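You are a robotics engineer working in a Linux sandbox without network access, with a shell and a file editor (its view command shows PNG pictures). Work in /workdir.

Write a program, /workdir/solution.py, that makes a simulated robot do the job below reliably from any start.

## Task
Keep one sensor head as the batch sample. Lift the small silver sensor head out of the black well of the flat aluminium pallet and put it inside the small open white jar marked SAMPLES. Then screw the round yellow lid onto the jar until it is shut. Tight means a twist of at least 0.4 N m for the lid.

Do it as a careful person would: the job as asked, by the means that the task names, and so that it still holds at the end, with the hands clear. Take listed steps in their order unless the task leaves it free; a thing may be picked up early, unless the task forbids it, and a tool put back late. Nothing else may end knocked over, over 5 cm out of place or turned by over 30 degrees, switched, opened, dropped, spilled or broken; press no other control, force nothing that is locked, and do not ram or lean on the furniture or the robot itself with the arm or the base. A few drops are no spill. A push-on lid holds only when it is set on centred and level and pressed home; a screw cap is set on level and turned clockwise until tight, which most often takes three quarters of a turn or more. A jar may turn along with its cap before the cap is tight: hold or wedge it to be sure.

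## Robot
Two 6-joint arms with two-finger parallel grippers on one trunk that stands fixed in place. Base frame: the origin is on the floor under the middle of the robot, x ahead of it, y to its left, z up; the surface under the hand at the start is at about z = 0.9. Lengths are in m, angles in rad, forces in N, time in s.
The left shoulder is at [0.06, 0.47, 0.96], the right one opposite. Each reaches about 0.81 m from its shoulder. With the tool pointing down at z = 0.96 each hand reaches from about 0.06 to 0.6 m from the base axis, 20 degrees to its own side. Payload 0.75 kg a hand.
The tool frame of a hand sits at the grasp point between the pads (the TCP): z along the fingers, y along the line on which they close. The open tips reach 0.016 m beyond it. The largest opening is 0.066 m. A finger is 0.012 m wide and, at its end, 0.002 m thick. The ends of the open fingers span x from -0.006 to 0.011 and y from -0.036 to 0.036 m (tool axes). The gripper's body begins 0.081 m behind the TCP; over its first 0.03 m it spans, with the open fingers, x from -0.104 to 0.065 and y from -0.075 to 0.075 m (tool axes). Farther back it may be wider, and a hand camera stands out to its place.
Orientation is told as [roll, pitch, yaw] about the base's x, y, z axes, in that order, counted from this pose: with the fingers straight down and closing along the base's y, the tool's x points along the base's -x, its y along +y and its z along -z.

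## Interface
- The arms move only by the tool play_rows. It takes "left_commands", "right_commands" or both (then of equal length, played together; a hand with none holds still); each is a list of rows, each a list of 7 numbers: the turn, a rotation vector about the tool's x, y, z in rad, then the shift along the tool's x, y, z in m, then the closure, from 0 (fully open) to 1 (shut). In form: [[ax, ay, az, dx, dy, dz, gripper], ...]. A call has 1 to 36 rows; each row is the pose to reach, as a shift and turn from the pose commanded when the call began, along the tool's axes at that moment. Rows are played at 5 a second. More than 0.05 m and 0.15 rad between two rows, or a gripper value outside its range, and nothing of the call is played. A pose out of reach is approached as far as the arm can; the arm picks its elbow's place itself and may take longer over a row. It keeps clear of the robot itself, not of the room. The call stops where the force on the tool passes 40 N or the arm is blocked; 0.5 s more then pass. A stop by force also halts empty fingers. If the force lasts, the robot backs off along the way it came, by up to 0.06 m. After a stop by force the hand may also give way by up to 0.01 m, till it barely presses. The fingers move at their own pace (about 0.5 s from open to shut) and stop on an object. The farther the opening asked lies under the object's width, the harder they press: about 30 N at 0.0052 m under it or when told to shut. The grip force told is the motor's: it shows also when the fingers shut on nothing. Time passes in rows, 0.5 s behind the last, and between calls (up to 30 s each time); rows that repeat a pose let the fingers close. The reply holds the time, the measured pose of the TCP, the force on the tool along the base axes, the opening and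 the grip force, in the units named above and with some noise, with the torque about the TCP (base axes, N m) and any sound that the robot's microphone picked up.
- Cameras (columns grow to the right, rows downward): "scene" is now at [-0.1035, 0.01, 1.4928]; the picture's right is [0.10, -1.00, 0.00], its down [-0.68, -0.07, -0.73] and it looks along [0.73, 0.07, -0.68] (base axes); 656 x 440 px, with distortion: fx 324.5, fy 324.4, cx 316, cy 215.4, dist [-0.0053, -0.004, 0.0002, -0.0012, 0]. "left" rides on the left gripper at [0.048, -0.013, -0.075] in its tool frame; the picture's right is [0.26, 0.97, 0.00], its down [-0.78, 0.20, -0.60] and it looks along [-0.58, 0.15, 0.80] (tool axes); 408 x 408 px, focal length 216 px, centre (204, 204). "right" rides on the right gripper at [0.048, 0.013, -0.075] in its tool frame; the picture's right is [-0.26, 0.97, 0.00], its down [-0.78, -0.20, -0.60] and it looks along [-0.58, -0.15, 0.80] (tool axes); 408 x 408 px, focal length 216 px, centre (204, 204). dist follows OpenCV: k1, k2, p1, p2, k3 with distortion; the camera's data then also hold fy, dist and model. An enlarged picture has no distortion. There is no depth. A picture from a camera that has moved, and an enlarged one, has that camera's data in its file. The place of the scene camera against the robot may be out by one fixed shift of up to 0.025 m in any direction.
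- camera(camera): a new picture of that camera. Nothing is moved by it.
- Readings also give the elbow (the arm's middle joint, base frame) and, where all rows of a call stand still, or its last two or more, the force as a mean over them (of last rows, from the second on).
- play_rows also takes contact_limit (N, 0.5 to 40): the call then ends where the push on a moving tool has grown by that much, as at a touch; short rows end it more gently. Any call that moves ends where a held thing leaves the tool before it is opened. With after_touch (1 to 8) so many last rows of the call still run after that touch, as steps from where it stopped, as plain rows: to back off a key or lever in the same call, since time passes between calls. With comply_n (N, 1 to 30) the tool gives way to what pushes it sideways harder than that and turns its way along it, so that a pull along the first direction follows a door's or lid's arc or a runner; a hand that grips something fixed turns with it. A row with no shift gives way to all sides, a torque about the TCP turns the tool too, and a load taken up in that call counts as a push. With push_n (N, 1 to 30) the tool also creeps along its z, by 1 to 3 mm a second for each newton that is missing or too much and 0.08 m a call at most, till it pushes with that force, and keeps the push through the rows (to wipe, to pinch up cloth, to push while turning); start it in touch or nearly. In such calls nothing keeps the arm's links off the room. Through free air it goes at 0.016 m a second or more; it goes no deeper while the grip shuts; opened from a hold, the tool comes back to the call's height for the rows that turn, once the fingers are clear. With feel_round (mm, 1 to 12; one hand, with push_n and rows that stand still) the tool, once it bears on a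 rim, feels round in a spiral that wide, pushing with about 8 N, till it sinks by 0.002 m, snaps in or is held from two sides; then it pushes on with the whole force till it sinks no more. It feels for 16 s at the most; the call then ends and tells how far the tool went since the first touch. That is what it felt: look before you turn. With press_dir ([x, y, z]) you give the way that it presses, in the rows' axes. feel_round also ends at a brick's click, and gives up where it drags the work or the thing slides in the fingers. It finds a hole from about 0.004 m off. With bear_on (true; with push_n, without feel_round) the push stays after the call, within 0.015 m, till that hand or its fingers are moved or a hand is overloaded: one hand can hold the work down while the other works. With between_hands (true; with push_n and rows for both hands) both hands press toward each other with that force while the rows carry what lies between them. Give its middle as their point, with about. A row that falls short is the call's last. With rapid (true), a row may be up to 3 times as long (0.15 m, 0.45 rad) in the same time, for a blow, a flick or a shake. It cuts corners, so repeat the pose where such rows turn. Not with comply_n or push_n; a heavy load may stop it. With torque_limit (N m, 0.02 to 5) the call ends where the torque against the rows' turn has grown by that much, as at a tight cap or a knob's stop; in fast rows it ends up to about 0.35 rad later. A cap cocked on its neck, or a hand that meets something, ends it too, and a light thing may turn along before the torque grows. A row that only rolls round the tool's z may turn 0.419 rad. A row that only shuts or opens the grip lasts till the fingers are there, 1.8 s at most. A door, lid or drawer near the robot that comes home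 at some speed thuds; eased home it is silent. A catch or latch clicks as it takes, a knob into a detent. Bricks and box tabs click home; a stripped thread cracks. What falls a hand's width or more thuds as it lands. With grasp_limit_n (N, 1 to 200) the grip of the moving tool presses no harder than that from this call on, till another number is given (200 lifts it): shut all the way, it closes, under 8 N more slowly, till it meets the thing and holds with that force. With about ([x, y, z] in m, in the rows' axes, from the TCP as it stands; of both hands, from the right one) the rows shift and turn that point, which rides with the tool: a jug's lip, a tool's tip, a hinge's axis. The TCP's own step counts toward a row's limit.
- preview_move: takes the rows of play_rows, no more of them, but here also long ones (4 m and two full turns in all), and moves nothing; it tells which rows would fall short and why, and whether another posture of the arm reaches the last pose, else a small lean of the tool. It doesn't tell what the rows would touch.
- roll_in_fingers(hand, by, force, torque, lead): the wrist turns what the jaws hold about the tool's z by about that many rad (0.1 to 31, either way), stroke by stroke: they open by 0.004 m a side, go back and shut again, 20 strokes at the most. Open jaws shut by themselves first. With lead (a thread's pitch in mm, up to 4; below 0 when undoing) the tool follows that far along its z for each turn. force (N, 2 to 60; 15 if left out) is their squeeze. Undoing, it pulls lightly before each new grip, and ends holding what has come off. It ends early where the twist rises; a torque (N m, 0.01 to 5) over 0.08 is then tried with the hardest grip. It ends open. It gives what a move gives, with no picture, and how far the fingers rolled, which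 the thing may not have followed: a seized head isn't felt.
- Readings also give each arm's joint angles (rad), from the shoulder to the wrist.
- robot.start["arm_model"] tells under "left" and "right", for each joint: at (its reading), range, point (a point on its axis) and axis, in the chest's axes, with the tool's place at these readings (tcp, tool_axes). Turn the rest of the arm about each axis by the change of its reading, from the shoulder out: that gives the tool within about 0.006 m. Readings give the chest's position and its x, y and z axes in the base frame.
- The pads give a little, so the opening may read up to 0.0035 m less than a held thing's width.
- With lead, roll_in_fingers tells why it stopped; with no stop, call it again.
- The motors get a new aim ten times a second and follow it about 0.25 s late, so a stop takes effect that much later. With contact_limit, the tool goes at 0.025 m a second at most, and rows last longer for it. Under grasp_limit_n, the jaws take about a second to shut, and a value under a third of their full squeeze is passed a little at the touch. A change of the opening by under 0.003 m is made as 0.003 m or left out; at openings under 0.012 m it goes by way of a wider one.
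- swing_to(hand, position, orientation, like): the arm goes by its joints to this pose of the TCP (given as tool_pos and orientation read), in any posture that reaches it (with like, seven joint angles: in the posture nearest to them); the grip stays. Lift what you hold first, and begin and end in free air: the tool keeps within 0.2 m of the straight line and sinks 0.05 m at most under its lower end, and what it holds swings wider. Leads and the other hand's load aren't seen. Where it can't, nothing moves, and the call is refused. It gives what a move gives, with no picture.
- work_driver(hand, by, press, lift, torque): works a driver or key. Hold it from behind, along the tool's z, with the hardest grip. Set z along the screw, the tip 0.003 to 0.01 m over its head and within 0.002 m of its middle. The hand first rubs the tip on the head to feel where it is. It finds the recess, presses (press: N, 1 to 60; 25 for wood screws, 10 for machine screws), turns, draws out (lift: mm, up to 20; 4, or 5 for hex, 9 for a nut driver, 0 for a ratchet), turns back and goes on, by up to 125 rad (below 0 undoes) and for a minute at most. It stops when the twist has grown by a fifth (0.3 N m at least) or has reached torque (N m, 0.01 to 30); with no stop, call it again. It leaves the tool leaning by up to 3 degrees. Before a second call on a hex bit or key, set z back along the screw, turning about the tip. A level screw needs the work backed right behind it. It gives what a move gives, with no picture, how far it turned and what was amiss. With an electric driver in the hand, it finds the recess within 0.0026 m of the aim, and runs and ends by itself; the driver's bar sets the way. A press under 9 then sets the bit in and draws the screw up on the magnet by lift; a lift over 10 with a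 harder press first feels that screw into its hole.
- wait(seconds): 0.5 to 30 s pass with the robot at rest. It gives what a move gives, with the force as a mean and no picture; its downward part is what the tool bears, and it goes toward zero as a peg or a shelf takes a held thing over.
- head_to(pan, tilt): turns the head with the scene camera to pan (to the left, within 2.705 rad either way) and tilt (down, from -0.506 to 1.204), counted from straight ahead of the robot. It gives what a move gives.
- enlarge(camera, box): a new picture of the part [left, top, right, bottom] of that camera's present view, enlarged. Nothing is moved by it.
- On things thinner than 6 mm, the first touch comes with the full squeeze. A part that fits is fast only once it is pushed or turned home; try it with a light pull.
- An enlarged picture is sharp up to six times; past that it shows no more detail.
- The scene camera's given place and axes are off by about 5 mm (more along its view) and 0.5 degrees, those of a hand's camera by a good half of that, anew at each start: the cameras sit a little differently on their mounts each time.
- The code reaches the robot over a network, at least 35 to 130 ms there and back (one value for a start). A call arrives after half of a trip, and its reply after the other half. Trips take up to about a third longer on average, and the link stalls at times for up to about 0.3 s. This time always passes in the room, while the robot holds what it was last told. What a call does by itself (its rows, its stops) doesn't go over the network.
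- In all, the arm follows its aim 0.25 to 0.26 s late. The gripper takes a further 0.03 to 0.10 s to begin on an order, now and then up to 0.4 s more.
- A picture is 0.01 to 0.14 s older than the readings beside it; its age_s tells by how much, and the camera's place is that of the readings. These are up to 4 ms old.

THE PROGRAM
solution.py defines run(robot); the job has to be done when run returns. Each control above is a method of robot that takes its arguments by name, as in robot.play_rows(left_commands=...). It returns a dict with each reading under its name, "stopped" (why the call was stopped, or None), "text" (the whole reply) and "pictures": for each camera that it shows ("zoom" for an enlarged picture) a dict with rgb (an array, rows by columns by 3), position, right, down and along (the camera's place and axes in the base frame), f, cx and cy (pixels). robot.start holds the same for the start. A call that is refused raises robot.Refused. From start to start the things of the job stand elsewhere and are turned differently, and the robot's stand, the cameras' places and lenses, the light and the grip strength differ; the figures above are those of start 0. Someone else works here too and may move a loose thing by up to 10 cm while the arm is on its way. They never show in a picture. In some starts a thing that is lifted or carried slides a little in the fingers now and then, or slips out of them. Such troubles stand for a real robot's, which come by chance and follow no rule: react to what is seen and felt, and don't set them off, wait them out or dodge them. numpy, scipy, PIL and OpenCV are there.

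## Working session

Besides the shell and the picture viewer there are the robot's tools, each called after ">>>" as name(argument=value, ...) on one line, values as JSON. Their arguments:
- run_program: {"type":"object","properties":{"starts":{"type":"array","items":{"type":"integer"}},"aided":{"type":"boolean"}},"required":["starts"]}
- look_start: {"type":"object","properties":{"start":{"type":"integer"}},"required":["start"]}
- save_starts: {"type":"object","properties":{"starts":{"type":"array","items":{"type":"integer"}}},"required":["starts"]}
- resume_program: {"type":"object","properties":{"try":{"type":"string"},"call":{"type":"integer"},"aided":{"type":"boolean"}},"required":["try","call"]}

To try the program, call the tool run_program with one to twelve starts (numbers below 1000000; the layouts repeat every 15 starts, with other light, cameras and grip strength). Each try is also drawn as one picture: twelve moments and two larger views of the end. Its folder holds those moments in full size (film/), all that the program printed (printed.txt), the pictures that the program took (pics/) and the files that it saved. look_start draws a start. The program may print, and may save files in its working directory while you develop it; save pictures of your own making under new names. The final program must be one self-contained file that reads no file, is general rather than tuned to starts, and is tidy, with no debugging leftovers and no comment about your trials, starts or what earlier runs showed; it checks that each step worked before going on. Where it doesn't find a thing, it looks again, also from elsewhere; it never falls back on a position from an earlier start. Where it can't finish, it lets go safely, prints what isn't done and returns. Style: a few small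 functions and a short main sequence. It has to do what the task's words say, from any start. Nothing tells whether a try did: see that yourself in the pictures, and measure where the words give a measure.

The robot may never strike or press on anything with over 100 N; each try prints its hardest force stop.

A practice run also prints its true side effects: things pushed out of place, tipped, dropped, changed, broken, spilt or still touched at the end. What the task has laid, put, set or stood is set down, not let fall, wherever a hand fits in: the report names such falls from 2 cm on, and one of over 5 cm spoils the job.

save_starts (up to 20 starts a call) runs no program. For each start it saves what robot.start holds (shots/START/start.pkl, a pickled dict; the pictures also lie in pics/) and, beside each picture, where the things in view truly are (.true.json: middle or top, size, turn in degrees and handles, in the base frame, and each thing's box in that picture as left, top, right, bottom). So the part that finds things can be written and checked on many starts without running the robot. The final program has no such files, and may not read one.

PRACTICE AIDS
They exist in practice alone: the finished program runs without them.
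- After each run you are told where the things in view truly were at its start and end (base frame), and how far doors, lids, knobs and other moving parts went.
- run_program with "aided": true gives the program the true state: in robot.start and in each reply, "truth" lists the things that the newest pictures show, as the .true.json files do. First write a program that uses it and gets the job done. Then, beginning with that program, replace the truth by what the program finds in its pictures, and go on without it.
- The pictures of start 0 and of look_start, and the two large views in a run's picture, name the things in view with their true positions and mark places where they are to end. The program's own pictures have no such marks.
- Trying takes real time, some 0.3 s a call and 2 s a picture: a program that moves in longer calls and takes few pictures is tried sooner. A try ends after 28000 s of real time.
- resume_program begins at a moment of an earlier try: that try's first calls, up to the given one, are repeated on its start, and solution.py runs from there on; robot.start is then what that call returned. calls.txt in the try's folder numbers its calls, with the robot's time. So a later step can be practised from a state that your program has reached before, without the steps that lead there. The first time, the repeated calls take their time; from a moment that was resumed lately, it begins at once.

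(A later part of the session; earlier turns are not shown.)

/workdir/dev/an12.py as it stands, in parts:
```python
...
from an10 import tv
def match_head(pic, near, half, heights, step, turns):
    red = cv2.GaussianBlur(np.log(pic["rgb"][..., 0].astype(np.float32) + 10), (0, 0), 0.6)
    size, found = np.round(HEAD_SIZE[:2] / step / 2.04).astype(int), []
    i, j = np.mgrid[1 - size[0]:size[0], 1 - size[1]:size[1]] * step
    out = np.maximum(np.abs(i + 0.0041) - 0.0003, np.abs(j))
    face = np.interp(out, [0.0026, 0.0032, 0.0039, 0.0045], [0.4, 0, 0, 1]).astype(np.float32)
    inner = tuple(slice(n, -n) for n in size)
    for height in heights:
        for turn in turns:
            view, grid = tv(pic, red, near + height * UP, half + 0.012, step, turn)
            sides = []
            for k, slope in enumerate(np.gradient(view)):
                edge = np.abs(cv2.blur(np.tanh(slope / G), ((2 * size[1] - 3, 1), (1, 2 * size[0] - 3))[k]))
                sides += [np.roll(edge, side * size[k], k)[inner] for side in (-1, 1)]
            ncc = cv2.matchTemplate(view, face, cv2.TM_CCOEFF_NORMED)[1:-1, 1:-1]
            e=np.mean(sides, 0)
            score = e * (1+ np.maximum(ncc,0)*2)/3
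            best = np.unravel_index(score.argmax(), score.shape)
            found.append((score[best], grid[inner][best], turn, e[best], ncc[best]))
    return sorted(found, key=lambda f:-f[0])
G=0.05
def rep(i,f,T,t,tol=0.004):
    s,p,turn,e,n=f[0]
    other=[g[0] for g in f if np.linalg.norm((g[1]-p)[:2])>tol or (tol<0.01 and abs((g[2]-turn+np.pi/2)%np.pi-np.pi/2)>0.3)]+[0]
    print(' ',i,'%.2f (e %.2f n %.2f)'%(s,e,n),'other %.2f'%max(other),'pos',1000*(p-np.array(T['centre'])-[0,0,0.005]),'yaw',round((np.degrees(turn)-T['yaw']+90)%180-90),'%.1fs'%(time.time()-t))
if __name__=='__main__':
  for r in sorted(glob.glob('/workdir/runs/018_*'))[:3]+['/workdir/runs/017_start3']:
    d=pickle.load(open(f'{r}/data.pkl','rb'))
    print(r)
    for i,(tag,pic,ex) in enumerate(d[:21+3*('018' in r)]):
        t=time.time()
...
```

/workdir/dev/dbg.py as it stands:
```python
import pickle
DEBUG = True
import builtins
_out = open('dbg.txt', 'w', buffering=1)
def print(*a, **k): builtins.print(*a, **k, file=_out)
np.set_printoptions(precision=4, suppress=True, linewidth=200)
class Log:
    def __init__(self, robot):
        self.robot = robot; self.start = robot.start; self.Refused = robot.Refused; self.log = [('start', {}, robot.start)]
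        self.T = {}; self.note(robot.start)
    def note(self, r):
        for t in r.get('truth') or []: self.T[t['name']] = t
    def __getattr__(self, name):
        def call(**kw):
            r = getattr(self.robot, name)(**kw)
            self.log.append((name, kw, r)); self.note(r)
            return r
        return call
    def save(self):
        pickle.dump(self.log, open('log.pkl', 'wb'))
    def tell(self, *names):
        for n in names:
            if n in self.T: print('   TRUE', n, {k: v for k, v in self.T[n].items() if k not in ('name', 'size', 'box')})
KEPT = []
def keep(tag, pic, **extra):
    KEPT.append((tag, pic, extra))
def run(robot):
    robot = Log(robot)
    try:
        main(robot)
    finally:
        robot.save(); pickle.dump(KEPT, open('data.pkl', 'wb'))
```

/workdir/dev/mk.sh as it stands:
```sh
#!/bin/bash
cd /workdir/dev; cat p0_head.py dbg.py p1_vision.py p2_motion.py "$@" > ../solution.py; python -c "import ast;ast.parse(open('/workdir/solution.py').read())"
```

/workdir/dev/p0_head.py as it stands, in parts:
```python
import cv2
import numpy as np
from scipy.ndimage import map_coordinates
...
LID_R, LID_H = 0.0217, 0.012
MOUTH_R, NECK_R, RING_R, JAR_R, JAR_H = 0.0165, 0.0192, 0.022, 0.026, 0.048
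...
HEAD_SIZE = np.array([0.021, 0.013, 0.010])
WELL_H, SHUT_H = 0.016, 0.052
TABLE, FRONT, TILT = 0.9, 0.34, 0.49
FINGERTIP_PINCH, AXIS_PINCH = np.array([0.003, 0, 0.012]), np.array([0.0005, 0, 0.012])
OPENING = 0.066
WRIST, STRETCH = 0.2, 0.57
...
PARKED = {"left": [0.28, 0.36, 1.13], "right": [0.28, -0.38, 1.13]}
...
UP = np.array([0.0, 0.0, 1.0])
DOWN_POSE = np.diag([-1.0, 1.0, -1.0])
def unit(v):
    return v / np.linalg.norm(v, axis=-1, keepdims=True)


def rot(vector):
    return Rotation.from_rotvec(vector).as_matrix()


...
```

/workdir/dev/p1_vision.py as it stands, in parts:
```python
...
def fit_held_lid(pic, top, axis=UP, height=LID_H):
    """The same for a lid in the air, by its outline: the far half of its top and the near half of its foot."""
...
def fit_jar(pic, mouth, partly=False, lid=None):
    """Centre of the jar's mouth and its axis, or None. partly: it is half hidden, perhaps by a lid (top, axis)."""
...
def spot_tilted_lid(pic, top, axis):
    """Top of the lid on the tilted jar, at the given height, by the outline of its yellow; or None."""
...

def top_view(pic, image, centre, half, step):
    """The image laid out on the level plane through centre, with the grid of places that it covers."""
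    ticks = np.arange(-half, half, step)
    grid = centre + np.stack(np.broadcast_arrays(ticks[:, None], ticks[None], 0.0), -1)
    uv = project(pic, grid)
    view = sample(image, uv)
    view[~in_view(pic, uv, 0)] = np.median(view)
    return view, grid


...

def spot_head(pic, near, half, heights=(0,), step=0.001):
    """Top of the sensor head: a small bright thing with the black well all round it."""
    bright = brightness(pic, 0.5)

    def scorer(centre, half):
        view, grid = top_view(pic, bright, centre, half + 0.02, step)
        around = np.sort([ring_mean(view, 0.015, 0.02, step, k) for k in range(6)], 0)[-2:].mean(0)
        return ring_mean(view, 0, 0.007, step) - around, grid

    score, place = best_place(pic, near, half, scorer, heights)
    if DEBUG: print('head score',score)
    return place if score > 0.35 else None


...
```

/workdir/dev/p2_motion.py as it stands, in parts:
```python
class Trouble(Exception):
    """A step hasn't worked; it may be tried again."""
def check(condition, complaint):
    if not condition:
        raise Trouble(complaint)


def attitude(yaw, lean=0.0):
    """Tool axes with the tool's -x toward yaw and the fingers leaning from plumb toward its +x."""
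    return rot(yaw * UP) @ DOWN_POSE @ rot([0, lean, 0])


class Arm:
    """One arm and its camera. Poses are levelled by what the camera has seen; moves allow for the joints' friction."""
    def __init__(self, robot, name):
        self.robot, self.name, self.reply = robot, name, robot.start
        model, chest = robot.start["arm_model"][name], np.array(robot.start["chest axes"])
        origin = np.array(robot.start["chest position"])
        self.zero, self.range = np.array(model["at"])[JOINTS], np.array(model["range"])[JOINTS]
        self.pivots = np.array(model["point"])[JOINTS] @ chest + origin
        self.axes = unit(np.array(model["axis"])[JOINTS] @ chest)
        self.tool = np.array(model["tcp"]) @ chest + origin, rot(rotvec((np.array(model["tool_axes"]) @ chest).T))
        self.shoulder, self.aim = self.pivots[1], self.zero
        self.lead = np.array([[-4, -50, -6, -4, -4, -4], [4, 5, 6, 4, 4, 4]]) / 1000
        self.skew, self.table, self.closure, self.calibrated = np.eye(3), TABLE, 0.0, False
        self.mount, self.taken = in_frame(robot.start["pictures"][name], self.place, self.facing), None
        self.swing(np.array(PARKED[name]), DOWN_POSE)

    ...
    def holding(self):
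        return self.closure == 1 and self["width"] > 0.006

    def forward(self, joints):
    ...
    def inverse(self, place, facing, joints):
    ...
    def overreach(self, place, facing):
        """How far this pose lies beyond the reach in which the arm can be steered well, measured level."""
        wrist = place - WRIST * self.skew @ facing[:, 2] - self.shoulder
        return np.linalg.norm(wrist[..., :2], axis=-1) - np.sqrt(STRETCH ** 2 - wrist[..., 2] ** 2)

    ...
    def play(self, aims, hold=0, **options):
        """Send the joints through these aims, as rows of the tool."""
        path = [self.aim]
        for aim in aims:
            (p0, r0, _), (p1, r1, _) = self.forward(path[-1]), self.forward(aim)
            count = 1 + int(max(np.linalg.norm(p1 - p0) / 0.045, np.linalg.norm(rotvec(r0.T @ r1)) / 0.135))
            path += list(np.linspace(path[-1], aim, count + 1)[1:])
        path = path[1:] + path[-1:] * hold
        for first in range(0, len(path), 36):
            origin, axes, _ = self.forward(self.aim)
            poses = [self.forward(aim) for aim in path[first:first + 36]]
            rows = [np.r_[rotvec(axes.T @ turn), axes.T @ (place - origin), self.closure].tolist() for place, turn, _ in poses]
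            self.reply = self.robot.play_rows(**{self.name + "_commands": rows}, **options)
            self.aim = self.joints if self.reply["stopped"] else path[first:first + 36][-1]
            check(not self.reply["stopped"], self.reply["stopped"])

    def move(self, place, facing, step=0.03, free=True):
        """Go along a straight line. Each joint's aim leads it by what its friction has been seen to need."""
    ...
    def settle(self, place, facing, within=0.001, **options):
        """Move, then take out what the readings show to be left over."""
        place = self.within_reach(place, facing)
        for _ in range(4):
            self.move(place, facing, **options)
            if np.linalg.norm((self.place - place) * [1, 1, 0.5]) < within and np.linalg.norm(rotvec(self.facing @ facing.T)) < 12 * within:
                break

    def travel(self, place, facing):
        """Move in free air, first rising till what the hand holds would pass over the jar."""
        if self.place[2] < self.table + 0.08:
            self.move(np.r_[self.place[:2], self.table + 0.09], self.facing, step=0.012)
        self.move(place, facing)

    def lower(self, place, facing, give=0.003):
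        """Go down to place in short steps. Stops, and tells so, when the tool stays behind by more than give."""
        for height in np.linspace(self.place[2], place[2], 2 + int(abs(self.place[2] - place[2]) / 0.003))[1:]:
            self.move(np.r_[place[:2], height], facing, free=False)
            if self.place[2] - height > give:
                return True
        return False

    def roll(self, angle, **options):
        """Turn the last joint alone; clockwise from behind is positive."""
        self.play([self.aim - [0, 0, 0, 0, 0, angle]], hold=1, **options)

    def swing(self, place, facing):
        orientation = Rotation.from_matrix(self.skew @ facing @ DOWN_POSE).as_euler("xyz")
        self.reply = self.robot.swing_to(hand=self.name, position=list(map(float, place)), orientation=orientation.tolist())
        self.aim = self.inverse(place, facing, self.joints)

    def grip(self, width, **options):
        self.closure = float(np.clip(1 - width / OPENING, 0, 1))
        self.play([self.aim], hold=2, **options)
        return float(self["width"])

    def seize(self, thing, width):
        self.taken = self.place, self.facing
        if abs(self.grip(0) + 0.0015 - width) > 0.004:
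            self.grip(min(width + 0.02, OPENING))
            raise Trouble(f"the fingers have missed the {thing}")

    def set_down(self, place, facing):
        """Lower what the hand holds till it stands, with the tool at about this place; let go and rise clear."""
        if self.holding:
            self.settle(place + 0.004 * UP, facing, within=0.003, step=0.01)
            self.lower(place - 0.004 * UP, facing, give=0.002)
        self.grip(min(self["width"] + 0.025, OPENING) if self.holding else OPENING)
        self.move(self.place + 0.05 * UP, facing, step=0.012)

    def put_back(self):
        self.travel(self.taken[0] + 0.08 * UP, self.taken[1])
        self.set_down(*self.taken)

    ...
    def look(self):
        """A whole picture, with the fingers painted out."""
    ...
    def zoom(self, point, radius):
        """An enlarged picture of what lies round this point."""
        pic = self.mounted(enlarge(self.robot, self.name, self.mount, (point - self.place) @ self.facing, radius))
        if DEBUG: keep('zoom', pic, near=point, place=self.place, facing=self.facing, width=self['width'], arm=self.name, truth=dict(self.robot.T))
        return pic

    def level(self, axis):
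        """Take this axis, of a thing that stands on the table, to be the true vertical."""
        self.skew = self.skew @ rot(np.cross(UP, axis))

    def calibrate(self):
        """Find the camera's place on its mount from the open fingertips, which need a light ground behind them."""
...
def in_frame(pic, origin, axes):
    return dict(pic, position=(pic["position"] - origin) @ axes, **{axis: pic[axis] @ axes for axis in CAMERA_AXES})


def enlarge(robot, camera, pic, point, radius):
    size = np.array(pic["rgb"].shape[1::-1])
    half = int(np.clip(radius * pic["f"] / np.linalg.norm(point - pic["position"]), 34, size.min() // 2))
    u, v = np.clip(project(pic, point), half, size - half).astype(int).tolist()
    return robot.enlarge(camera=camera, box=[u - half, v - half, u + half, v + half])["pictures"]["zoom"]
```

```bash
cd /workdir/dev; cp p1_vision.py p1_old.py; cp p3_task.py p3_old.py; cp p2_motion.py p2_old.py
python - <<'EOF'
s=open('p1_vision.py').read()
s=s[:s.index('def spot_head(')]
s=s.replace('''def top_view(pic, image, centre, half, step):
    """The image laid out on the level plane through centre, with the grid of places that it covers."""
    ticks = np.arange(-half, half, step)
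    grid = centre + np.stack(np.broadcast_arrays(ticks[:, None], ticks[None], 0.0), -1)
''','''def top_view(pic, image, centre, half, step, turn=0.0):
    """The image laid out on the level plane through centre, with the grid of places that it covers."""
    ticks = np.arange(-half, half, step)
    grid = centre + np.stack(np.broadcast_arrays(ticks[:, None], ticks[None], 0.0), -1) @ rot(turn * UP).T
''')
s+='''def match_head(pic, near, half, heights, step, turns):
    """Middle of the sensor head's top and the direction of its length, by its outline and dark window; or None."""
    red = cv2.GaussianBlur(np.log(pic["rgb"][..., 0].astype(np.float32) + 10), (0, 0), 0.6)
    size, found = np.round(HEAD_SIZE[:2] / step / 2.02).astype(int), []
    i, j = np.mgrid[1 - size[0]:size[0], 1 - size[1]:size[1]] * step
    face = np.interp(np.maximum(np.abs(i + 0.0041) - 0.0003, np.abs(j)), [0.0026, 0.0032, 0.0039, 0.0045], [0.4, 0, 0, 1])
    inner = tuple(slice(n, -n) for n in size)
    for height, turn in product(heights, np.linspace(0, 2 * np.pi, turns, endpoint=False)):
        view, grid = top_view(pic, red, near + height * UP, half + 0.012, step, turn)
        edges = [cv2.blur(np.tanh(slope / 0.05), along) for slope, along in
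                 zip(np.gradient(view), [(2 * size[1] - 3, 1), (1, 2 * size[0] - 3)])]
        outline = np.mean([np.abs(np.roll(edges[k], side * size[k], k)[inner]) for k in (0, 1) for side in (-1, 1)], 0)
        window = cv2.matchTemplate(view, face.astype(np.float32), cv2.TM_CCOEFF_NORMED)[1:-1, 1:-1]
        score = outline * (1 + 2 * np.maximum(window, 0)) / 3
        best = np.unravel_index(score.argmax(), score.shape)
        found.append((score[best], grid[inner][best], rot(turn * UP)[:, 0]))
    score, top, length = max(found, key=lambda f: f[0])
    if DEBUG: print('head score %.2f' % score, top - near)
    return (top, length) if score > 0.55 else None


def spot_head(pic, near, half, heights=(0,)):
    found = match_head(pic, near, half, heights, 0.0007 if half < 0.15 else 0.001, 24)
    return found and found[0]


def fit_head(pic, top):
    return match_head(pic, top, 0.012, (0,), 0.0003, 72)

'''
open('p1_vision.py','w').write(s)
s=open('p0_head.py').read()
s=s.replace('import cv2\n','from itertools import product\n\nimport cv2\n')
open('p0_head.py','w').write(s)

s=open('p2_motion.py').read()
s=s.replace('''        self.mount, self.taken = in_frame(robot.start["pictures"][name], self.place, self.facing), None
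''','''        self.mount = in_frame(robot.start["pictures"][name], self.place, self.facing)
        self.load, self.taken, self.stopped = None, None, False
''')
s=s.replace('''        return self.closure == 1 and self["width"] > 0.006
''','''        return bool(self.load and self["width"] > 0.006)
''')
s=s.replace('''            self.aim = self.joints if self.reply["stopped"] else path[first:first + 36][-1]
            check(not self.reply["stopped"], self.reply["stopped"])
''','''            self.aim = path[first:first + 36][-1]
            if self.reply["stopped"]:
                self.aim, self.stopped = self.joints, True
                if DEBUG: print('STOP', self.name, self.reply['text'])
                raise Trouble(self.reply["stopped"])
            check(self.holding or not self.load, f"the {self.load} has slipped out of the fingers")
''')
s=s.replace('''        self.reply = self.robot.swing_to(hand=self.name, position=list(map(float, place)), orientation=orientation.tolist())
        self.aim = self.inverse(place, facing, self.joints)
''','''        self.reply = self.robot.swing_to(hand=self.name, position=place.tolist(), orientation=orientation.tolist(),
                                         like=self["joint angles"].tolist())
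        self.aim, self.stopped = self.inverse(place, facing, self.joints), False
''')
s=s.replace('''        self.closure = float(np.clip(1 - width / OPENING, 0, 1))
''','''        self.closure, self.load = float(np.clip(1 - width / OPENING, 0, 1)), None
''')
s=s.replace('''            raise Trouble(f"the fingers have missed the {thing}")
''','''            raise Trouble(f"the fingers have missed the {thing}")
        self.load = thing
''')
open('p2_motion.py','w').write(s)
EOF
cat > p3_task.py <<'EOF'
# For each thing: how to spot it, how to fit it, how wide a view it needs, and the heights of its top over the table.
THINGS = {"lid": (spot_lid, fit_lid, 0.035, LID_H + np.array([0, -0.01, 0.01])),
          "jar": (spot_jar, fit_jar, 0.04, JAR_H + np.array([0, -0.01, 0.01])),
          "shut jar": (spot_lid, fit_shut_jar, 0.035, SHUT_H + np.array([0, -0.01, 0.01])),
          "sensor head": (spot_head, fit_head, 0.03, HEAD_SIZE[2] + np.array([WELL_H, 0]))}


def leaning(arm, place, lean):
    """A hand that leans back toward its shoulder with its camera on top, clear of the last joint's stop."""
    return attitude(arm.heading(place) + np.pi + (0.35 if arm.name == "right" else -0.35), lean)


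class Cell:
    """The two arms, where the things were last seen, and which steps are done."""

    def __init__(self, robot):
        self.robot, self.left, self.right = robot, Arm(robot, "left"), Arm(robot, "right")
        self.tops, self.done, self.jar_moved, self.head_taken = {}, set(), np.zeros(3), False
        robot.head_to(pan=0, tilt=0.85)
        for thing in ("sensor head", "lid", "jar"):
            self.survey(thing)
        self.pallet = self.tops.get("sensor head")

    def park(self, arm):
        """Out of the way; a hand that holds something waits over where it took it."""
        place, facing = (arm.taken[0] + 0.08 * UP, arm.taken[1]) if arm.holding else (np.array(PARKED[arm.name]), DOWN_POSE)
        if np.linalg.norm(arm.place - place) > 0.03:
            arm.travel(place, facing)

    def recover(self):
        """Note where a thing has slipped out, and give a stopped arm a known command again."""
        for arm in (self.left, self.right):
            if arm.load and not arm.holding:
                self.tops[arm.load][:2] = arm.place[:2]
                arm.grip(OPENING)
            if arm.stopped:
                arm.travel(np.r_[arm.place[:2], arm.table + 0.14], arm.facing)
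                arm.swing(arm.place, arm.facing)

    def survey(self, thing):
        """Look for the thing with the head's camera."""
        spot, _, _, heights = THINGS[thing]
        self.park(self.left)
        self.park(self.right)
        scene = self.robot.camera(camera="scene")["pictures"]["scene"]
        for y in (-0.13, 0.13) if thing == "sensor head" else (0.13, -0.13):
            middle = np.array([0.42, y, TABLE + heights[0]])
            pic = enlarge(self.robot, "scene", scene, middle, 0.22)
            if DEBUG: keep('scene', pic)
            top = spot(pic, middle, 0.17)
            if top is not None:
                if DEBUG: print('survey', thing, top)
                self.tops[thing] = top
                return True
        return False

    def guesses(self, thing):
        """Where to look: round where the thing was, round where the head's camera sees it, all over the work area."""
        around = np.array([[0, 0, 0], [0.05, 0, 0], [0, -0.06, 0], [0, 0.06, 0]])
        if thing in self.tops:
            yield from self.tops[thing] + around
        if self.survey(thing):
            yield from self.tops[thing] + around
        for y, x in product((-0.25, -0.1, 0.05, 0.2), (0.33, 0.46)):
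            yield np.array([x, y, TABLE + JAR_H])

    def sight(self, arm, thing, near, search=False):
        """The middle of the thing's top and its axis by this arm's camera, or None."""
        spot, fit, radius, heights = THINGS[thing]
        if search:
            near = spot(arm.look(), np.r_[near[:2], arm.table], 0.12, heights)
        found = None if near is None else fit(arm.zoom(near, radius), near)
        if found is None:
            return None if search else self.sight(arm, thing, near, search=True)
        top, axis = found
        if thing != "sensor head" and (abs(top[2] - arm.table - heights[0]) > 0.02 or axis[2] < 0.97):
            return None
        if thing in ("lid", "jar"):
            arm.level(axis)
            top = arm.place + rot(np.cross(axis, UP)) @ (top - arm.place)
            arm.table = top[2] - heights[0]
        self.tops[thing] = top
        if DEBUG: print('sight', arm.name, thing, top, 'axis', axis, 'rel', top - arm.place)
        return top, axis

    def find(self, arm, *things):
        """Bring the arm near one of these things, which share a place. Returns which it is, its top and its axis."""
        self.park(self.left if arm is self.right else self.right)
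        if not arm.holding and arm.closure:
            arm.grip(OPENING)
        for near in self.guesses(things[0]):
            facing = leaning(arm, near, 0.55)
            arm.travel(near - facing @ HOVER, facing)
            if not arm.calibrated:
                arm.calibrate()
            for thing in things * arm.calibrated:
                found = self.sight(arm, thing, near, search=True)
                if found:
                    return thing, *found
        raise Trouble(f"the {things[0]} can't be found")

    def follow(self, arm, thing, within=0.015):
        """A new look at the thing, which should still be about where it was."""
        before = self.tops[thing]
        found = self.sight(arm, thing, before)
        check(found and np.linalg.norm((found[0] - before)[:2]) < within, f"the {thing} has been moved")
        return found[0]

    def hover(self, arm, thing, facing):
        """Take up the working attitude well over the thing, and look from there."""
        arm.travel(self.tops[thing] - facing @ HOVER, facing)
        return self.follow(arm, thing, within=0.03)

    def close_in(self, arm, thing, facing, pinch):
        """Bring this point of the tool just over the thing, looking again on the way down."""
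        top = self.hover(arm, thing, facing)
        for gap in (0.04, 0.014, 0.014, 0.014):
            arm.settle(top + gap * UP - facing @ pinch, facing, within=gap / 12, step=0.015)
            before, top = top, self.follow(arm, thing)
            if gap < 0.02 and np.linalg.norm((top - before)[:2]) < 0.002:
                break
        check(np.linalg.norm((arm.place + arm.facing @ pinch - top)[:2]) < 0.006, f"the {thing} is out of reach")
        return top

    def take(self, arm, thing, facing, pinch, depth, width):
        """Shut the fingers on the thing, this deep under its top."""
        top = self.close_in(arm, thing, facing, pinch)
        arm.settle(top - depth * UP - facing @ pinch, facing, within=0.0012, step=0.008)
        arm.seize(thing, width)
        return top


def strain(cell, thing, tops):
    """How far the thing, standing there, lies beyond the reach of the hands that have to work on it."""
    left = cell.left.overreach(tops + (0.002 if thing == "lid" else 0.014) * UP, DOWN_POSE)
    right = cell.right.overreach(tops - 0.015 * UP, leaning(cell.right, cell.tops[thing], 0.7))
    return left if thing == "lid" else np.maximum(left, right)


def free_spot(cell, thing):
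    """The nearest place, with a free way to it, at which the hands can work on the thing."""
    top = cell.tops[thing]
    spots = top + np.mgrid[-0.2:0.2:0.005, -0.2:0.2:0.005, 0:1].reshape(3, -1).T
    faults = [strain(cell, thing, spots) + 0.015, min(top[0], FRONT) - spots[:, 0]]
    for other, radius in (cell.pallet, 0.16), (cell.tops.get("jar" if thing == "lid" else "lid"), 0.08):
        if other is not None:
            room = np.linalg.norm((np.linspace(top, spots, 12) - other)[..., :2], axis=-1) - radius
            faults += [-room[-1], -room.min(0) - 0.015]
    return spots[np.argmin(np.linalg.norm(spots - top, axis=1) + 10 * np.maximum(faults, 0).sum(0))]


def shift(cell, thing, way):
    """Carry a thing low over the table, with whichever hand reaches both ends better."""
    ends = cell.tops[thing] + np.array([0 * way, way])
    arm = min((cell.left, cell.right), key=lambda arm: arm.overreach(ends, leaning(arm, ends[0], 0.55)).max())
    facing = leaning(arm, ends[0], 0.55)
    depth, width = (0.004, 2 * LID_R) if thing == "lid" else (THINGS[thing][3][0] - 0.018, 2 * JAR_R)
    if DEBUG: print('shift', thing, way, arm.name)
    if arm.holding:
        arm.put_back()
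    _, top, _ = cell.find(arm, thing)
    check(np.linalg.norm((top - ends[0])[:2]) < 0.03, f"the {thing} has been moved")
    cell.take(arm, thing, facing, FINGERTIP_PINCH, depth, width)
    start = arm.place
    try:
        arm.move(start + 0.008 * UP, facing, step=0.008)
        arm.settle(start + way + 0.008 * UP, facing, within=0.004, step=0.015)
    finally:
        way = (arm.place - start) * [1, 1, 0]
        cell.tops[thing], cell.jar_moved = cell.tops[thing] + way, cell.jar_moved + way * (thing != "lid")
        arm.set_down(start + way, facing)


def fetch(cell, arm, *things):
    """Find one of these things, and shift it if it is out of the hands' reach. Returns which it is."""
    thing, top, _ = cell.find(arm, *things)
    if DEBUG: print('overreach', arm.name, thing, '%.4f' % strain(cell, thing, top))
    if strain(cell, thing, top) > 0.004:
        shift(cell, thing, free_spot(cell, thing) - top)
        cell.find(arm, thing)
    return thing


def reaching(arm, place, yaw, leans):
    """The first of these leans with which the arm reaches the place, else the last."""
    facings = [attitude(yaw, lean) for lean in leans]
    return next((facing for facing in facings if arm.overreach(place, facing) < 0), facings[-1])


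def take_head(cell):
    arm = cell.right
    _, top, length = cell.find(arm, "sensor head")
    aside = (np.arctan2(length[1], length[0]) - arm.heading(top) + np.pi / 2) % np.pi - np.pi / 2
    facing = reaching(arm, top, arm.heading(top) + np.pi + np.copysign(max(abs(aside), 0.2), aside), (0.5, 0.58, 0.65))
    arm.grip(0.036)
    top = cell.close_in(arm, "sensor head", facing, FINGERTIP_PINCH)
    arm.settle(top + 0.003 * UP - facing @ FINGERTIP_PINCH, facing, within=0.0015, step=0.005)
    arm.lower(top - 0.003 * UP - facing @ FINGERTIP_PINCH, facing, give=0.0015)
    arm.seize("sensor head", HEAD_SIZE[1])
    cell.head_taken = True


def head_in_jar(cell):
    """Look down into the jar."""
    arm, mouth = cell.right, cell.tops["jar"]
    facing = reaching(arm, mouth + 0.04 * UP, arm.heading(mouth) + np.pi + 0.35, (0.5, 0.6, 0.7))
    arm.settle(mouth + 0.04 * UP - facing @ FINGERTIP_PINCH, facing, within=0.005, step=0.01)
    arm.grip(OPENING)
    floor = cell.follow(arm, "jar") - 0.034 * UP
    return fit_head(arm.zoom(floor, 0.03), floor) is not None


def bag_head(cell):
    arm = cell.right
    fetch(cell, arm, "jar")
    if not arm.holding:
        if cell.head_taken and head_in_jar(cell):
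            return
        take_head(cell)
        check(strain(cell, "jar", cell.find(arm, "jar")[1]) < 0.012, "the jar has been moved out of reach")
    mouth = cell.tops["jar"]
    facing = reaching(arm, mouth, arm.heading(mouth) + np.pi + 0.35, (0.5, 0.6, 0.7))
    arm.settle(mouth - facing @ [0.035, 0, 0.055], facing, within=0.003, step=0.01)
    mouth = cell.follow(arm, "jar")
    arm.settle(mouth + 0.016 * UP - facing @ FINGERTIP_PINCH, facing, within=0.0015, step=0.01)
    pic = arm.zoom(mouth, 0.04)
    check(fit_jar(pic, mouth, partly=True), "the jar has been moved")
    if DEBUG:
        pinch = arm.place + arm.facing @ FINGERTIP_PINCH
        held = fit_head(pic, pinch + 0.003 * UP); print('held head', held and (held[0] - pinch) @ arm.facing)
    arm.settle(mouth - 0.001 * UP - facing @ FINGERTIP_PINCH, facing, within=0.0015, step=0.005)
    if DEBUG: arm.zoom(mouth, 0.04); cell.robot.tell('sensor head', 'sample jar')
    arm.grip(arm["width"] + 0.005)
    cell.tops["sensor head"][:2] = mouth[:2]
    check(head_in_jar(cell), "the sensor head hasn't landed in the jar")


def take_lid(cell):
    """Take the lid from the table, with the fingers clear of the jar."""
    arm = cell.left
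    fetch(cell, arm, "lid")
    heading, away = arm.heading(cell.tops["lid"]), cell.tops["lid"] - cell.tops["jar"]
    facing = attitude(heading + (np.arctan2(away[1], away[0]) - heading + 0.3) % np.pi - 0.3)
    cell.take(arm, "lid", facing, AXIS_PINCH, 0.0045, 2 * LID_R)


def held_lid(arm):
    """The middle of the held lid's foot, in the tool's frame."""
    near = arm.place + arm.facing @ [0, 0, 0.007]
    found = fit_held_lid(arm.zoom(near, 0.035), near, -arm.facing[:, 2])
    if DEBUG and found: print('held', (found[0] - arm.place) @ arm.facing, found[1] @ arm.facing)
    if not found or found[1] @ arm.facing[:, 2] > -np.cos(0.08):
        arm.put_back()
        raise Trouble("the lid has slid in the fingers")
    return (found[0] - LID_H * found[1] - arm.place) @ arm.facing


def start_lid(cell):
    arm = cell.left
    thing = fetch(cell, arm, "jar", "shut jar")
    facing = leaning(arm, cell.tops[thing], 0)
    if thing == "shut jar":
        cell.tops["jar"] = cell.take(arm, thing, facing, AXIS_PINCH, 0.004, 2 * LID_R) - (SHUT_H - JAR_H) * UP
        arm.load = "lid"
    elif not arm.holding:
        take_lid(cell)
    mouth = cell.hover(arm, "jar", facing)
    arm.settle(mouth - facing @ [0.035, 0, 0.05], facing, within=0.003, step=0.01)
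    mouth, foot = cell.follow(arm, "jar"), held_lid(arm)
    for gap in (0.012, 0.005, 0.004, 0.004, 0.004):
        arm.settle(mouth + gap * UP - facing @ foot, facing, within=0.0008 + (gap > 0.01) * 0.001, step=0.01)
        lid = arm.place + arm.facing @ (foot - [0, 0, LID_H]), -arm.facing[:, 2]
        pic = arm.zoom(mouth, 0.04)
        seen = fit_jar(pic, mouth, partly=True, lid=lid)
        if DEBUG: again = fit_held_lid(pic, *lid); print('again', again and (again[0] - lid[0], again[1] @ arm.facing))
        check(seen, "the jar has been moved")
        mouth = seen[0]
        if DEBUG: print('off', lid[0] - mouth)
        if gap < 0.01 and np.linalg.norm((lid[0] - mouth)[:2]) < 0.0009:
            break
    arm.lower(mouth - 0.013 * UP - facing @ foot, facing, give=0.008)
    sunk = mouth[2] - (arm.place + arm.facing @ foot)[2]
    if DEBUG: print('sunk %.4f' % sunk); arm.look(); cell.robot.tell('lid', 'sample jar')
    check(sunk > 0.004, "the lid doesn't go onto the neck")
    cell.done.add(start_lid)
    cell.tops["shut jar"] = np.r_[mouth[:2], arm.table + SHUT_H]
    try:
        arm.roll(3.2)
        arm.move(arm.place + 0.001 * UP, arm.facing, free=False)
    finally:
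        arm.grip(OPENING)
    arm.move(arm.place + 0.035 * UP, arm.facing, step=0.01)
    if DEBUG: arm.look(); cell.robot.tell('lid', 'sample jar')


def hold_tilted_jar(arm, top, axis, facing):
    """Take the body of the jar, which the other hand holds by its lid."""
    arm.grip(OPENING)
    for back in (0.12, 0.07, 0.045):
        arm.settle(top - 0.038 * axis - back * facing[:, 2], facing, within=back / 20)
        if back < 0.1:
            top = spot_tilted_lid(arm.zoom(top - 0.01 * axis, 0.055), top, axis)
            check(top is not None, "the tilted jar can't be seen")
    arm.settle(top - 0.038 * axis - facing @ [0.003, 0, 0.008], facing, within=0.002, step=0.01)
    arm.seize("shut jar", 2 * JAR_R)


def turn_tight(arm):
    """Turn the lid in short strokes, taking a new grip between them. Tells whether the wrist has felt it tight."""
    turned = 0.2
    for _ in range(70):
        step = 0.14 if arm.twist < 0.2 else 0.07
        arm.roll(step)
        turned += step
        if DEBUG: print('twist %.2f %.2f lag %.3f' % (turned, arm.twist, (arm.joints - arm.aim)[5]))
        if arm.twist > 0.46:
            arm.roll(0.15)
            if DEBUG: print('twist final %.2f lag %.3f' % (arm.twist, (arm.joints - arm.aim)[5]))
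            if arm.twist > 0.46:
                arm.roll(-0.04)
                return True
        if turned > (0.9 if arm.twist < 0.2 else 1.25):
            arm.grip(0.054)
            arm.roll(-turned)
            arm.seize("shut jar", 2 * LID_R)
            turned = 0
    return False


def tighten_lid(cell):
    """The hands don't both fit round the upright jar, so one tilts it by the lid for the other to hold."""
    left, right = cell.left, cell.right
    fetch(cell, left, "shut jar")
    facing = leaning(right, cell.tops["shut jar"], 0.7)
    toward = unit(facing[:, 2] * [1, 1, 0])
    upright, tilt = attitude(np.arctan2(-toward[1], -toward[0]) + 0.3), rot(TILT * np.cross(UP, toward))
    top = cell.take(left, "shut jar", upright, AXIS_PINCH, 0.004, 2 * LID_R)
    start, axis = left.place, tilt @ UP
    tilted = top - SHUT_H * UP + (JAR_R * np.sin(TILT) + 0.002) * UP + SHUT_H * axis
    try:
        left.move(start + 0.004 * UP, upright, step=0.005)
        left.settle(tilted + tilt @ (start - top), tilt @ upright, within=0.002)
        hold_tilted_jar(right, tilted + (right.table - left.table) * UP, axis, facing)
        if DEBUG: right.look(); cell.robot.tell('lid', 'sample jar')
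        tight = turn_tight(left)
        if DEBUG: right.look(); cell.robot.tell('lid', 'sample jar')
        (cell.done.add(tighten_lid) if tight else cell.done.remove(start_lid))
        check(tight, "the lid hasn't taken the thread")
    finally:
        if np.linalg.norm(right.place - tilted) < 0.1:
            right.grip(OPENING)
            right.move(right.place - 0.08 * facing[:, 2], facing, step=0.015)
        cell.park(right)
        left.set_down(start, tilt.T @ left.facing)


def return_jar(cell):
    """See that the jar stands upright, and put it back if it has been shifted far."""
    if np.linalg.norm(cell.jar_moved) > 0.03:
        shift(cell, "shut jar", -cell.jar_moved)
    cell.find(min((cell.left, cell.right), key=lambda arm: np.linalg.norm(arm.place - cell.tops["shut jar"])), "shut jar")


STEPS = {bag_head: "the sensor head isn't in the jar", start_lid: "the lid isn't on the jar",
         tighten_lid: "the lid isn't tight", return_jar: "the jar doesn't stand in its place"}


def main(robot):
    cell = Cell(robot)
    for _ in range(10):
        try:
            cell.recover()
            for step in [step for step in STEPS if step not in cell.done]:
                if DEBUG: print('==', step.__name__, len(robot.log) - 1)
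                step(cell)
                cell.done.add(step)
            break
        except (Trouble, robot.Refused) as trouble:
            print("TROUBLE:", trouble)
            if DEBUG: cell.left.look(); cell.right.look(); keep('scene', robot.camera(camera='scene')['pictures']['scene']); robot.tell('lid', 'sample jar', 'sensor head')
    for arm in (cell.left, cell.right):
        if arm.holding:
            arm.put_back()
        cell.park(arm)
    if DEBUG: keep('scene', robot.camera(camera='scene')['pictures']['scene']); print('END'); robot.tell('lid', 'sample jar', 'sensor head')
    for step in STEPS:
        if step not in cell.done:
            print("Not done:", STEPS[step])
EOF
sed -i 's/^OPENING = 0.066/OPENING, HOVER = 0.066, np.array([0.035, 0, 0.1])/' p0_head.py
cat > sum.sh <<'EOF'
#!/bin/bash
# sum.sh NNN : brief account of each try of a run
for d in /workdir/runs/$1_*; do echo "--- $(basename $d)"; grep -E '^(TROUBLE|STOP|Not done|shift|overreach|sunk|twist final|held head|held \[|==)' $d/dbg.txt | sed 's/  */ /g; s/\[ /[/g; s/ \]/]/g; s/\([0-9]\.[0-9]\{4\}\)[0-9]*/\1/g; s/^overreach \(.\)[a-z]* /o\1 /' | cut -c1-120 | paste -sd'|' ; tail -4 $d/printed.txt 2>/dev/null | cut -c1-200; done
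EOF
./mk.sh p3_task.py
```

```text
(no output)
```

>>> run_program(starts=[6,3,16,24], aided=true)

```text
start 6: the program ran to its end; ended at 372 s after 335 calls; force stops 0; side effects: none; picture: runs/019_start6/film.png
truly, at the start (base frame, m): sensor head middle [0.47, -0.19, 0.921], turned -90.0 degrees; sample jar middle [0.322, -0.095, 0.924], turned 30.0 degrees; lid middle [0.41, 0.05, 0.906], turned -90.0 degrees; conveyor pallet middle [0.47, -0.19, 0.912], turned -90.0 degrees; red emergency stop button middle [0.548, 0.195, 0.965], slid to 0.0 (shut 0.0, open 0.006); blue reset button middle [0.553, 0.275, 0.95], slid to -0.0 (shut 0.0, open 0.003); main switch middle [0.607, 0.185, 0.954], turned to 90.0 degrees (shut 0.0, open 90.0); conveyor switch middle [0.607, 0.245, 0.954], turned to 0.0 degrees (shut 0.0, open 70.0); black camera button middle [0.553, 0.325, 0.95], slid to -0.0 (shut 0.0, open 0.003); top right drawer middle [0.427, -0.118, 0.748], slid to 0.0 (shut 0.0, open 0.36); transfer switch middle [0.607, 0.305, 0.954], turned to 0.0 degrees (shut 0.0, open 70.0); white gauge button middle [0.553, 0.375, 0.95], slid to -0.0 (shut 0.0, open 0.003); cure time dial middle [0.72, 0.03, 1.019], turned to 0.0 degrees (shut 0.0, open 110.0)
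truly, at the end (base frame, m): sample jar middle [0.32, -0.101, 0.924], turned -23.0 degrees; lid middle [0.32, -0.101, 0.946], turned 31.0 degrees; white gauge button middle [0.553, 0.375, 0.95], slid to -0.0 (shut 0.0, open 0.003); black camera button middle [0.553, 0.325, 0.95], slid to -0.0 (shut 0.0, open 0.003); green glue button middle [0.553, 0.425, 0.95], slid to -0.0 (shut 0.0, open 0.003); blue reset button middle [0.553, 0.275, 0.95], slid to -0.0 (shut 0.0, open 0.003); conveyor pallet middle [0.477, -0.188, 0.912], turned -90.0 degrees; red emergency stop button middle [0.548, 0.195, 0.965], slid to 0.0 (shut 0.0, open 0.006); glue dose dial middle [0.607, 0.365, 0.954], turned to 55.0 degrees (shut 0.0, open 110.0); shuttle switch middle [0.607, 0.425, 0.954], turned to 0.0 degrees (shut 0.0, open 70.0); transfer switch middle [0.607, 0.305, 0.954], turned to 0.0 degrees (shut 0.0, open 70.0); conveyor switch middle [0.607, 0.245, 0.954], turned to 0.0 degrees (shut 0.0, open 70.0); main switch middle [0.607, 0.185, 0.954], turned to 90.0 degrees (shut 0.0, open 90.0); purge cup middle [0.55, 0.61, 0.915], turned -90.0 degrees
truly, parts that move: red emergency stop button slides from 0 (shut) to 6 (open) mm: 0 at the start, 0 to 0 on the way, 0 at the end; blue reset button slides from 0 (shut) to 3 (open) mm: -0 at the start, -0 to -0 on the way, -0 at the end; main switch turns from 0 (shut) to 90 (open) degrees: 90 at the start, 90 to 90 on the way, 90 at the end; conveyor switch turns from 0 (shut) to 70 (open) degrees: 0 at the start, 0 to 0 on the way, 0 at the end; black camera button slides from 0 (shut) to 3 (open) mm: -0 at the start, -0 to -0 on the way, -0 at the end; top right drawer slides from 0 (shut) to 360 (open) mm: 0 at the start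, 0 to 0 on the way, 0 at the end; transfer switch turns from 0 (shut) to 70 (open) degrees: 0 at the start, 0 to 0 on the way, 0 at the end; white gauge button slides from 0 (shut) to 3 (open) mm: -0 at the start, -0 to -0 on the way, -0 at the end

start 3: the program ran to its end; ended at 264 s after 208 calls; force stops 0; side effects: none; picture: runs/019_start3/film.png
truly, at the start (base frame, m): sensor head middle [0.47, -0.09, 0.921], turned -90.0 degrees; sample jar middle [0.433, 0.075, 0.924], turned 91.0 degrees; lid middle [0.41, 0.15, 0.906], turned -90.0 degrees; red emergency stop button middle [0.548, 0.295, 0.965], slid to 0.0 (shut 0.0, open 0.006); conveyor pallet middle [0.47, -0.09, 0.912], turned -90.0 degrees; main switch middle [0.607, 0.285, 0.954], turned to 90.0 degrees (shut 0.0, open 90.0); blue reset button middle [0.553, 0.375, 0.95], slid to -0.0 (shut 0.0, open 0.003); top right drawer middle [0.427, -0.018, 0.748], slid to 0.0 (shut 0.0, open 0.36); conveyor switch middle [0.607, 0.345, 0.954], turned to 0.0 degrees (shut 0.0, open 70.0)
truly, at the end (base frame, m): sample jar middle [0.429, 0.066, 0.924], turned 83.0 degrees; red emergency stop button middle [0.548, 0.295, 0.965], slid to 0.0 (shut 0.0, open 0.006); blue reset button middle [0.553, 0.375, 0.95], slid to -0.0 (shut 0.0, open 0.003); black camera button middle [0.553, 0.425, 0.95], slid to -0.0 (shut 0.0, open 0.003); white gauge button middle [0.553, 0.475, 0.95], slid to -0.0 (shut 0.0, open 0.003); conveyor switch middle [0.607, 0.345, 0.954], turned to 0.0 degrees (shut 0.0, open 70.0); transfer switch middle [0.607, 0.405, 0.954], turned to 0.0 degrees (shut 0.0, open 70.0); lid middle [0.429, 0.066, 0.946], turned 40.0 degrees; main switch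 middle [0.607, 0.285, 0.954], turned to 90.0 degrees (shut 0.0, open 90.0); glue dose dial middle [0.607, 0.465, 0.954], turned to 55.0 degrees (shut 0.0, open 110.0); conveyor pallet middle [0.47, -0.09, 0.912], turned -90.0 degrees
truly, parts that move: red emergency stop button slides from 0 (shut) to 6 (open) mm: 0 at the start, 0 to 0 on the way, 0 at the end; main switch turns from 0 (shut) to 90 (open) degrees: 90 at the start, 90 to 90 on the way, 90 at the end; blue reset button slides from 0 (shut) to 3 (open) mm: -0 at the start, -0 to -0 on the way, -0 at the end; top right drawer slides from 0 (shut) to 360 (open) mm: 0 at the start, 0 to 0 on the way, 0 at the end; conveyor switch turns from 0 (shut) to 70 (open) degrees: 0 at the start, 0 to 0 on the way, 0 at the end; black camera button slides from 0 (shut) to 3 (open) mm: -0 at the start, -0 to -0 on the way, -0 at the end; white gauge button slides from 0 (shut) to 3 (open) mm: -0 at the start, -0 to -0 on the way, -0 at the end; green glue button slides from 0 (shut) to 3 (open) mm: -0 at the start, -0 to -0 on the way, -0 at the end

start 16: the program ran to its end; ended at 257 s after 193 calls; force stops 0; side effects: none; picture: runs/019_start16/film.png
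truly, at the start (base frame, m): sensor head middle [0.47, -0.14, 0.921], turned -90.0 degrees; sample jar middle [0.379, 0.007, 0.924], turned 18.0 degrees; lid middle [0.41, 0.1, 0.906], turned -90.0 degrees; conveyor pallet middle [0.47, -0.14, 0.912], turned -90.0 degrees; red emergency stop button middle [0.548, 0.245, 0.965], slid to 0.0 (shut 0.0, open 0.006); blue reset button middle [0.553, 0.325, 0.95], slid to -0.0 (shut 0.0, open 0.003); main switch middle [0.607, 0.235, 0.954], turned to 90.0 degrees (shut 0.0, open 90.0); top right drawer middle [0.427, -0.068, 0.748], slid to 0.0 (shut 0.0, open 0.36); conveyor switch middle [0.607, 0.295, 0.954], turned to 0.0 degrees (shut 0.0, open 70.0); black camera button middle [0.553, 0.375, 0.95], slid to -0.0 (shut 0.0, open 0.003)
truly, at the end (base frame, m): sample jar middle [0.381, 0.002, 0.924], turned 8.0 degrees; black camera button middle [0.553, 0.375, 0.95], slid to -0.0 (shut 0.0, open 0.003); blue reset button middle [0.553, 0.325, 0.95], slid to -0.0 (shut 0.0, open 0.003); white gauge button middle [0.553, 0.425, 0.95], slid to -0.0 (shut 0.0, open 0.003); red emergency stop button middle [0.548, 0.245, 0.965], slid to 0.0 (shut 0.0, open 0.006); green glue button middle [0.553, 0.475, 0.95], slid to -0.0 (shut 0.0, open 0.003); transfer switch middle [0.607, 0.355, 0.954], turned to 0.0 degrees (shut 0.0, open 70.0); glue dose dial middle [0.607, 0.415, 0.954], turned to 55.0 degrees (shut 0.0, open 110.0); conveyor switch middle [0.607, 0.295, 0.954], turned to 0.0 degrees (shut 0.0, open 70.0); conveyor pallet middle [0.47, -0.14, 0.912], turned -90.0 degrees; shuttle switch middle [0.607, 0.475, 0.954], turned to 0.0 degrees (shut 0.0, open 70.0); main switch middle [0.607, 0.235, 0.954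], turned to 90.0 degrees (shut 0.0, open 90.0); lid middle [0.381, 0.002, 0.946], turned 55.0 degrees
truly, parts that move: red emergency stop button slides from 0 (shut) to 6 (open) mm: 0 at the start, 0 to 0 on the way, 0 at the end; blue reset button slides from 0 (shut) to 3 (open) mm: -0 at the start, -0 to -0 on the way, -0 at the end; main switch turns from 0 (shut) to 90 (open) degrees: 90 at the start, 90 to 90 on the way, 90 at the end; top right drawer slides from 0 (shut) to 360 (open) mm: 0 at the start, 0 to 0 on the way, 0 at the end; conveyor switch turns from 0 (shut) to 70 (open) degrees: 0 at the start, 0 to 0 on the way, 0 at the end; black camera button slides from 0 (shut) to 3 (open) mm: -0 at the start, -0 to -0 on the way, -0 at the end; white gauge button slides from 0 (shut) to 3 (open) mm: -0 at the start, -0 to -0 on the way, -0 at the end; green glue button slides from 0 (shut) to 3 (open) mm: -0 at the start, -0 to -0 on the way, -0 at the end

start 24: the program ran to its end; ended at 299 s after 244 calls; force stops 0; side effects: none; picture: runs/019_start24/film.png
truly, at the start (base frame, m): sensor head middle [0.47, -0.19, 0.921], turned -90.0 degrees; sample jar middle [0.317, -0.012, 0.924], turned -70.0 degrees; lid middle [0.41, 0.05, 0.906], turned -90.0 degrees; conveyor pallet middle [0.47, -0.19, 0.912], turned -90.0 degrees; red emergency stop button middle [0.548, 0.195, 0.965], slid to 0.0 (shut 0.0, open 0.006); blue reset button middle [0.553, 0.275, 0.95], slid to -0.0 (shut 0.0, open 0.003); main switch middle [0.607, 0.185, 0.954], turned to 90.0 degrees (shut 0.0, open 90.0); conveyor switch middle [0.607, 0.245, 0.954], turned to 0.0 degrees (shut 0.0, open 70.0); black camera button middle [0.553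, 0.325, 0.95], slid to -0.0 (shut 0.0, open 0.003); top right drawer middle [0.427, -0.118, 0.748], slid to 0.0 (shut 0.0, open 0.36)
truly, at the end (base frame, m): sample jar middle [0.306, -0.003, 0.924], turned -74.0 degrees; white gauge button middle [0.553, 0.375, 0.95], slid to -0.0 (shut 0.0, open 0.003); black camera button middle [0.553, 0.325, 0.95], slid to -0.0 (shut 0.0, open 0.003); green glue button middle [0.553, 0.425, 0.95], slid to -0.0 (shut 0.0, open 0.003); blue reset button middle [0.553, 0.275, 0.95], slid to -0.0 (shut 0.0, open 0.003); conveyor pallet middle [0.469, -0.19, 0.912], turned -90.0 degrees; red emergency stop button middle [0.548, 0.195, 0.965], slid to 0.0 (shut 0.0, open 0.006); glue dose dial middle [0.607, 0.365, 0.954], turned to 55.0 degrees (shut 0.0, open 110.0); transfer switch middle [0.607, 0.305, 0.954], turned to 0.0 degrees (shut 0.0, open 70.0); shuttle switch middle [0.607, 0.425, 0.954], turned to 0.0 degrees (shut 0.0, open 70.0); conveyor switch middle [0.607, 0.245, 0.954], turned to 0.0 degrees (shut 0.0, open 70.0); lid middle [0.306, -0.003, 0.946], turned 123.0 degrees; main switch middle [0.607, 0.185, 0.954], turned to 90.0 degrees (shut 0.0, open 90.0); purge cup middle [0.55, 0.61, 0.915], turned -90.0 degrees
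truly, parts that move: red emergency stop button slides from 0 (shut) to 6 (open) mm: 0 at the start, 0 to 0 on the way, 0 at the end; blue reset button slides from 0 (shut) to 3 (open) mm: -0 at the start, -0 to -0 on the way, -0 at the end; main switch turns from 0 (shut) to 90 (open) degrees: 90 at the start, 90 to 90 on the way, 90 at the end; conveyor switch turns from 0 (shut) to 70 (open) degrees: 0 at the start, 0 to 0 on the way, 0 at the end; black camera button slides from 0 (shut) to 3 (open) mm: -0 at the start, -0 to -0 on the way, -0 at the end; top right drawer slides from 0 (shut) to 360 (open) mm: 0 at the start, 0 to 0 on the way, 0 at the end; green glue button slides from 0 (shut) to 3 (open) mm: -0 at the start, -0 to -0 on the way, -0 at the end; transfer switch turns from 0 (shut) to 70 (open) degrees: 0 at the start, 0 to 0 on the way, 0 at the end
```

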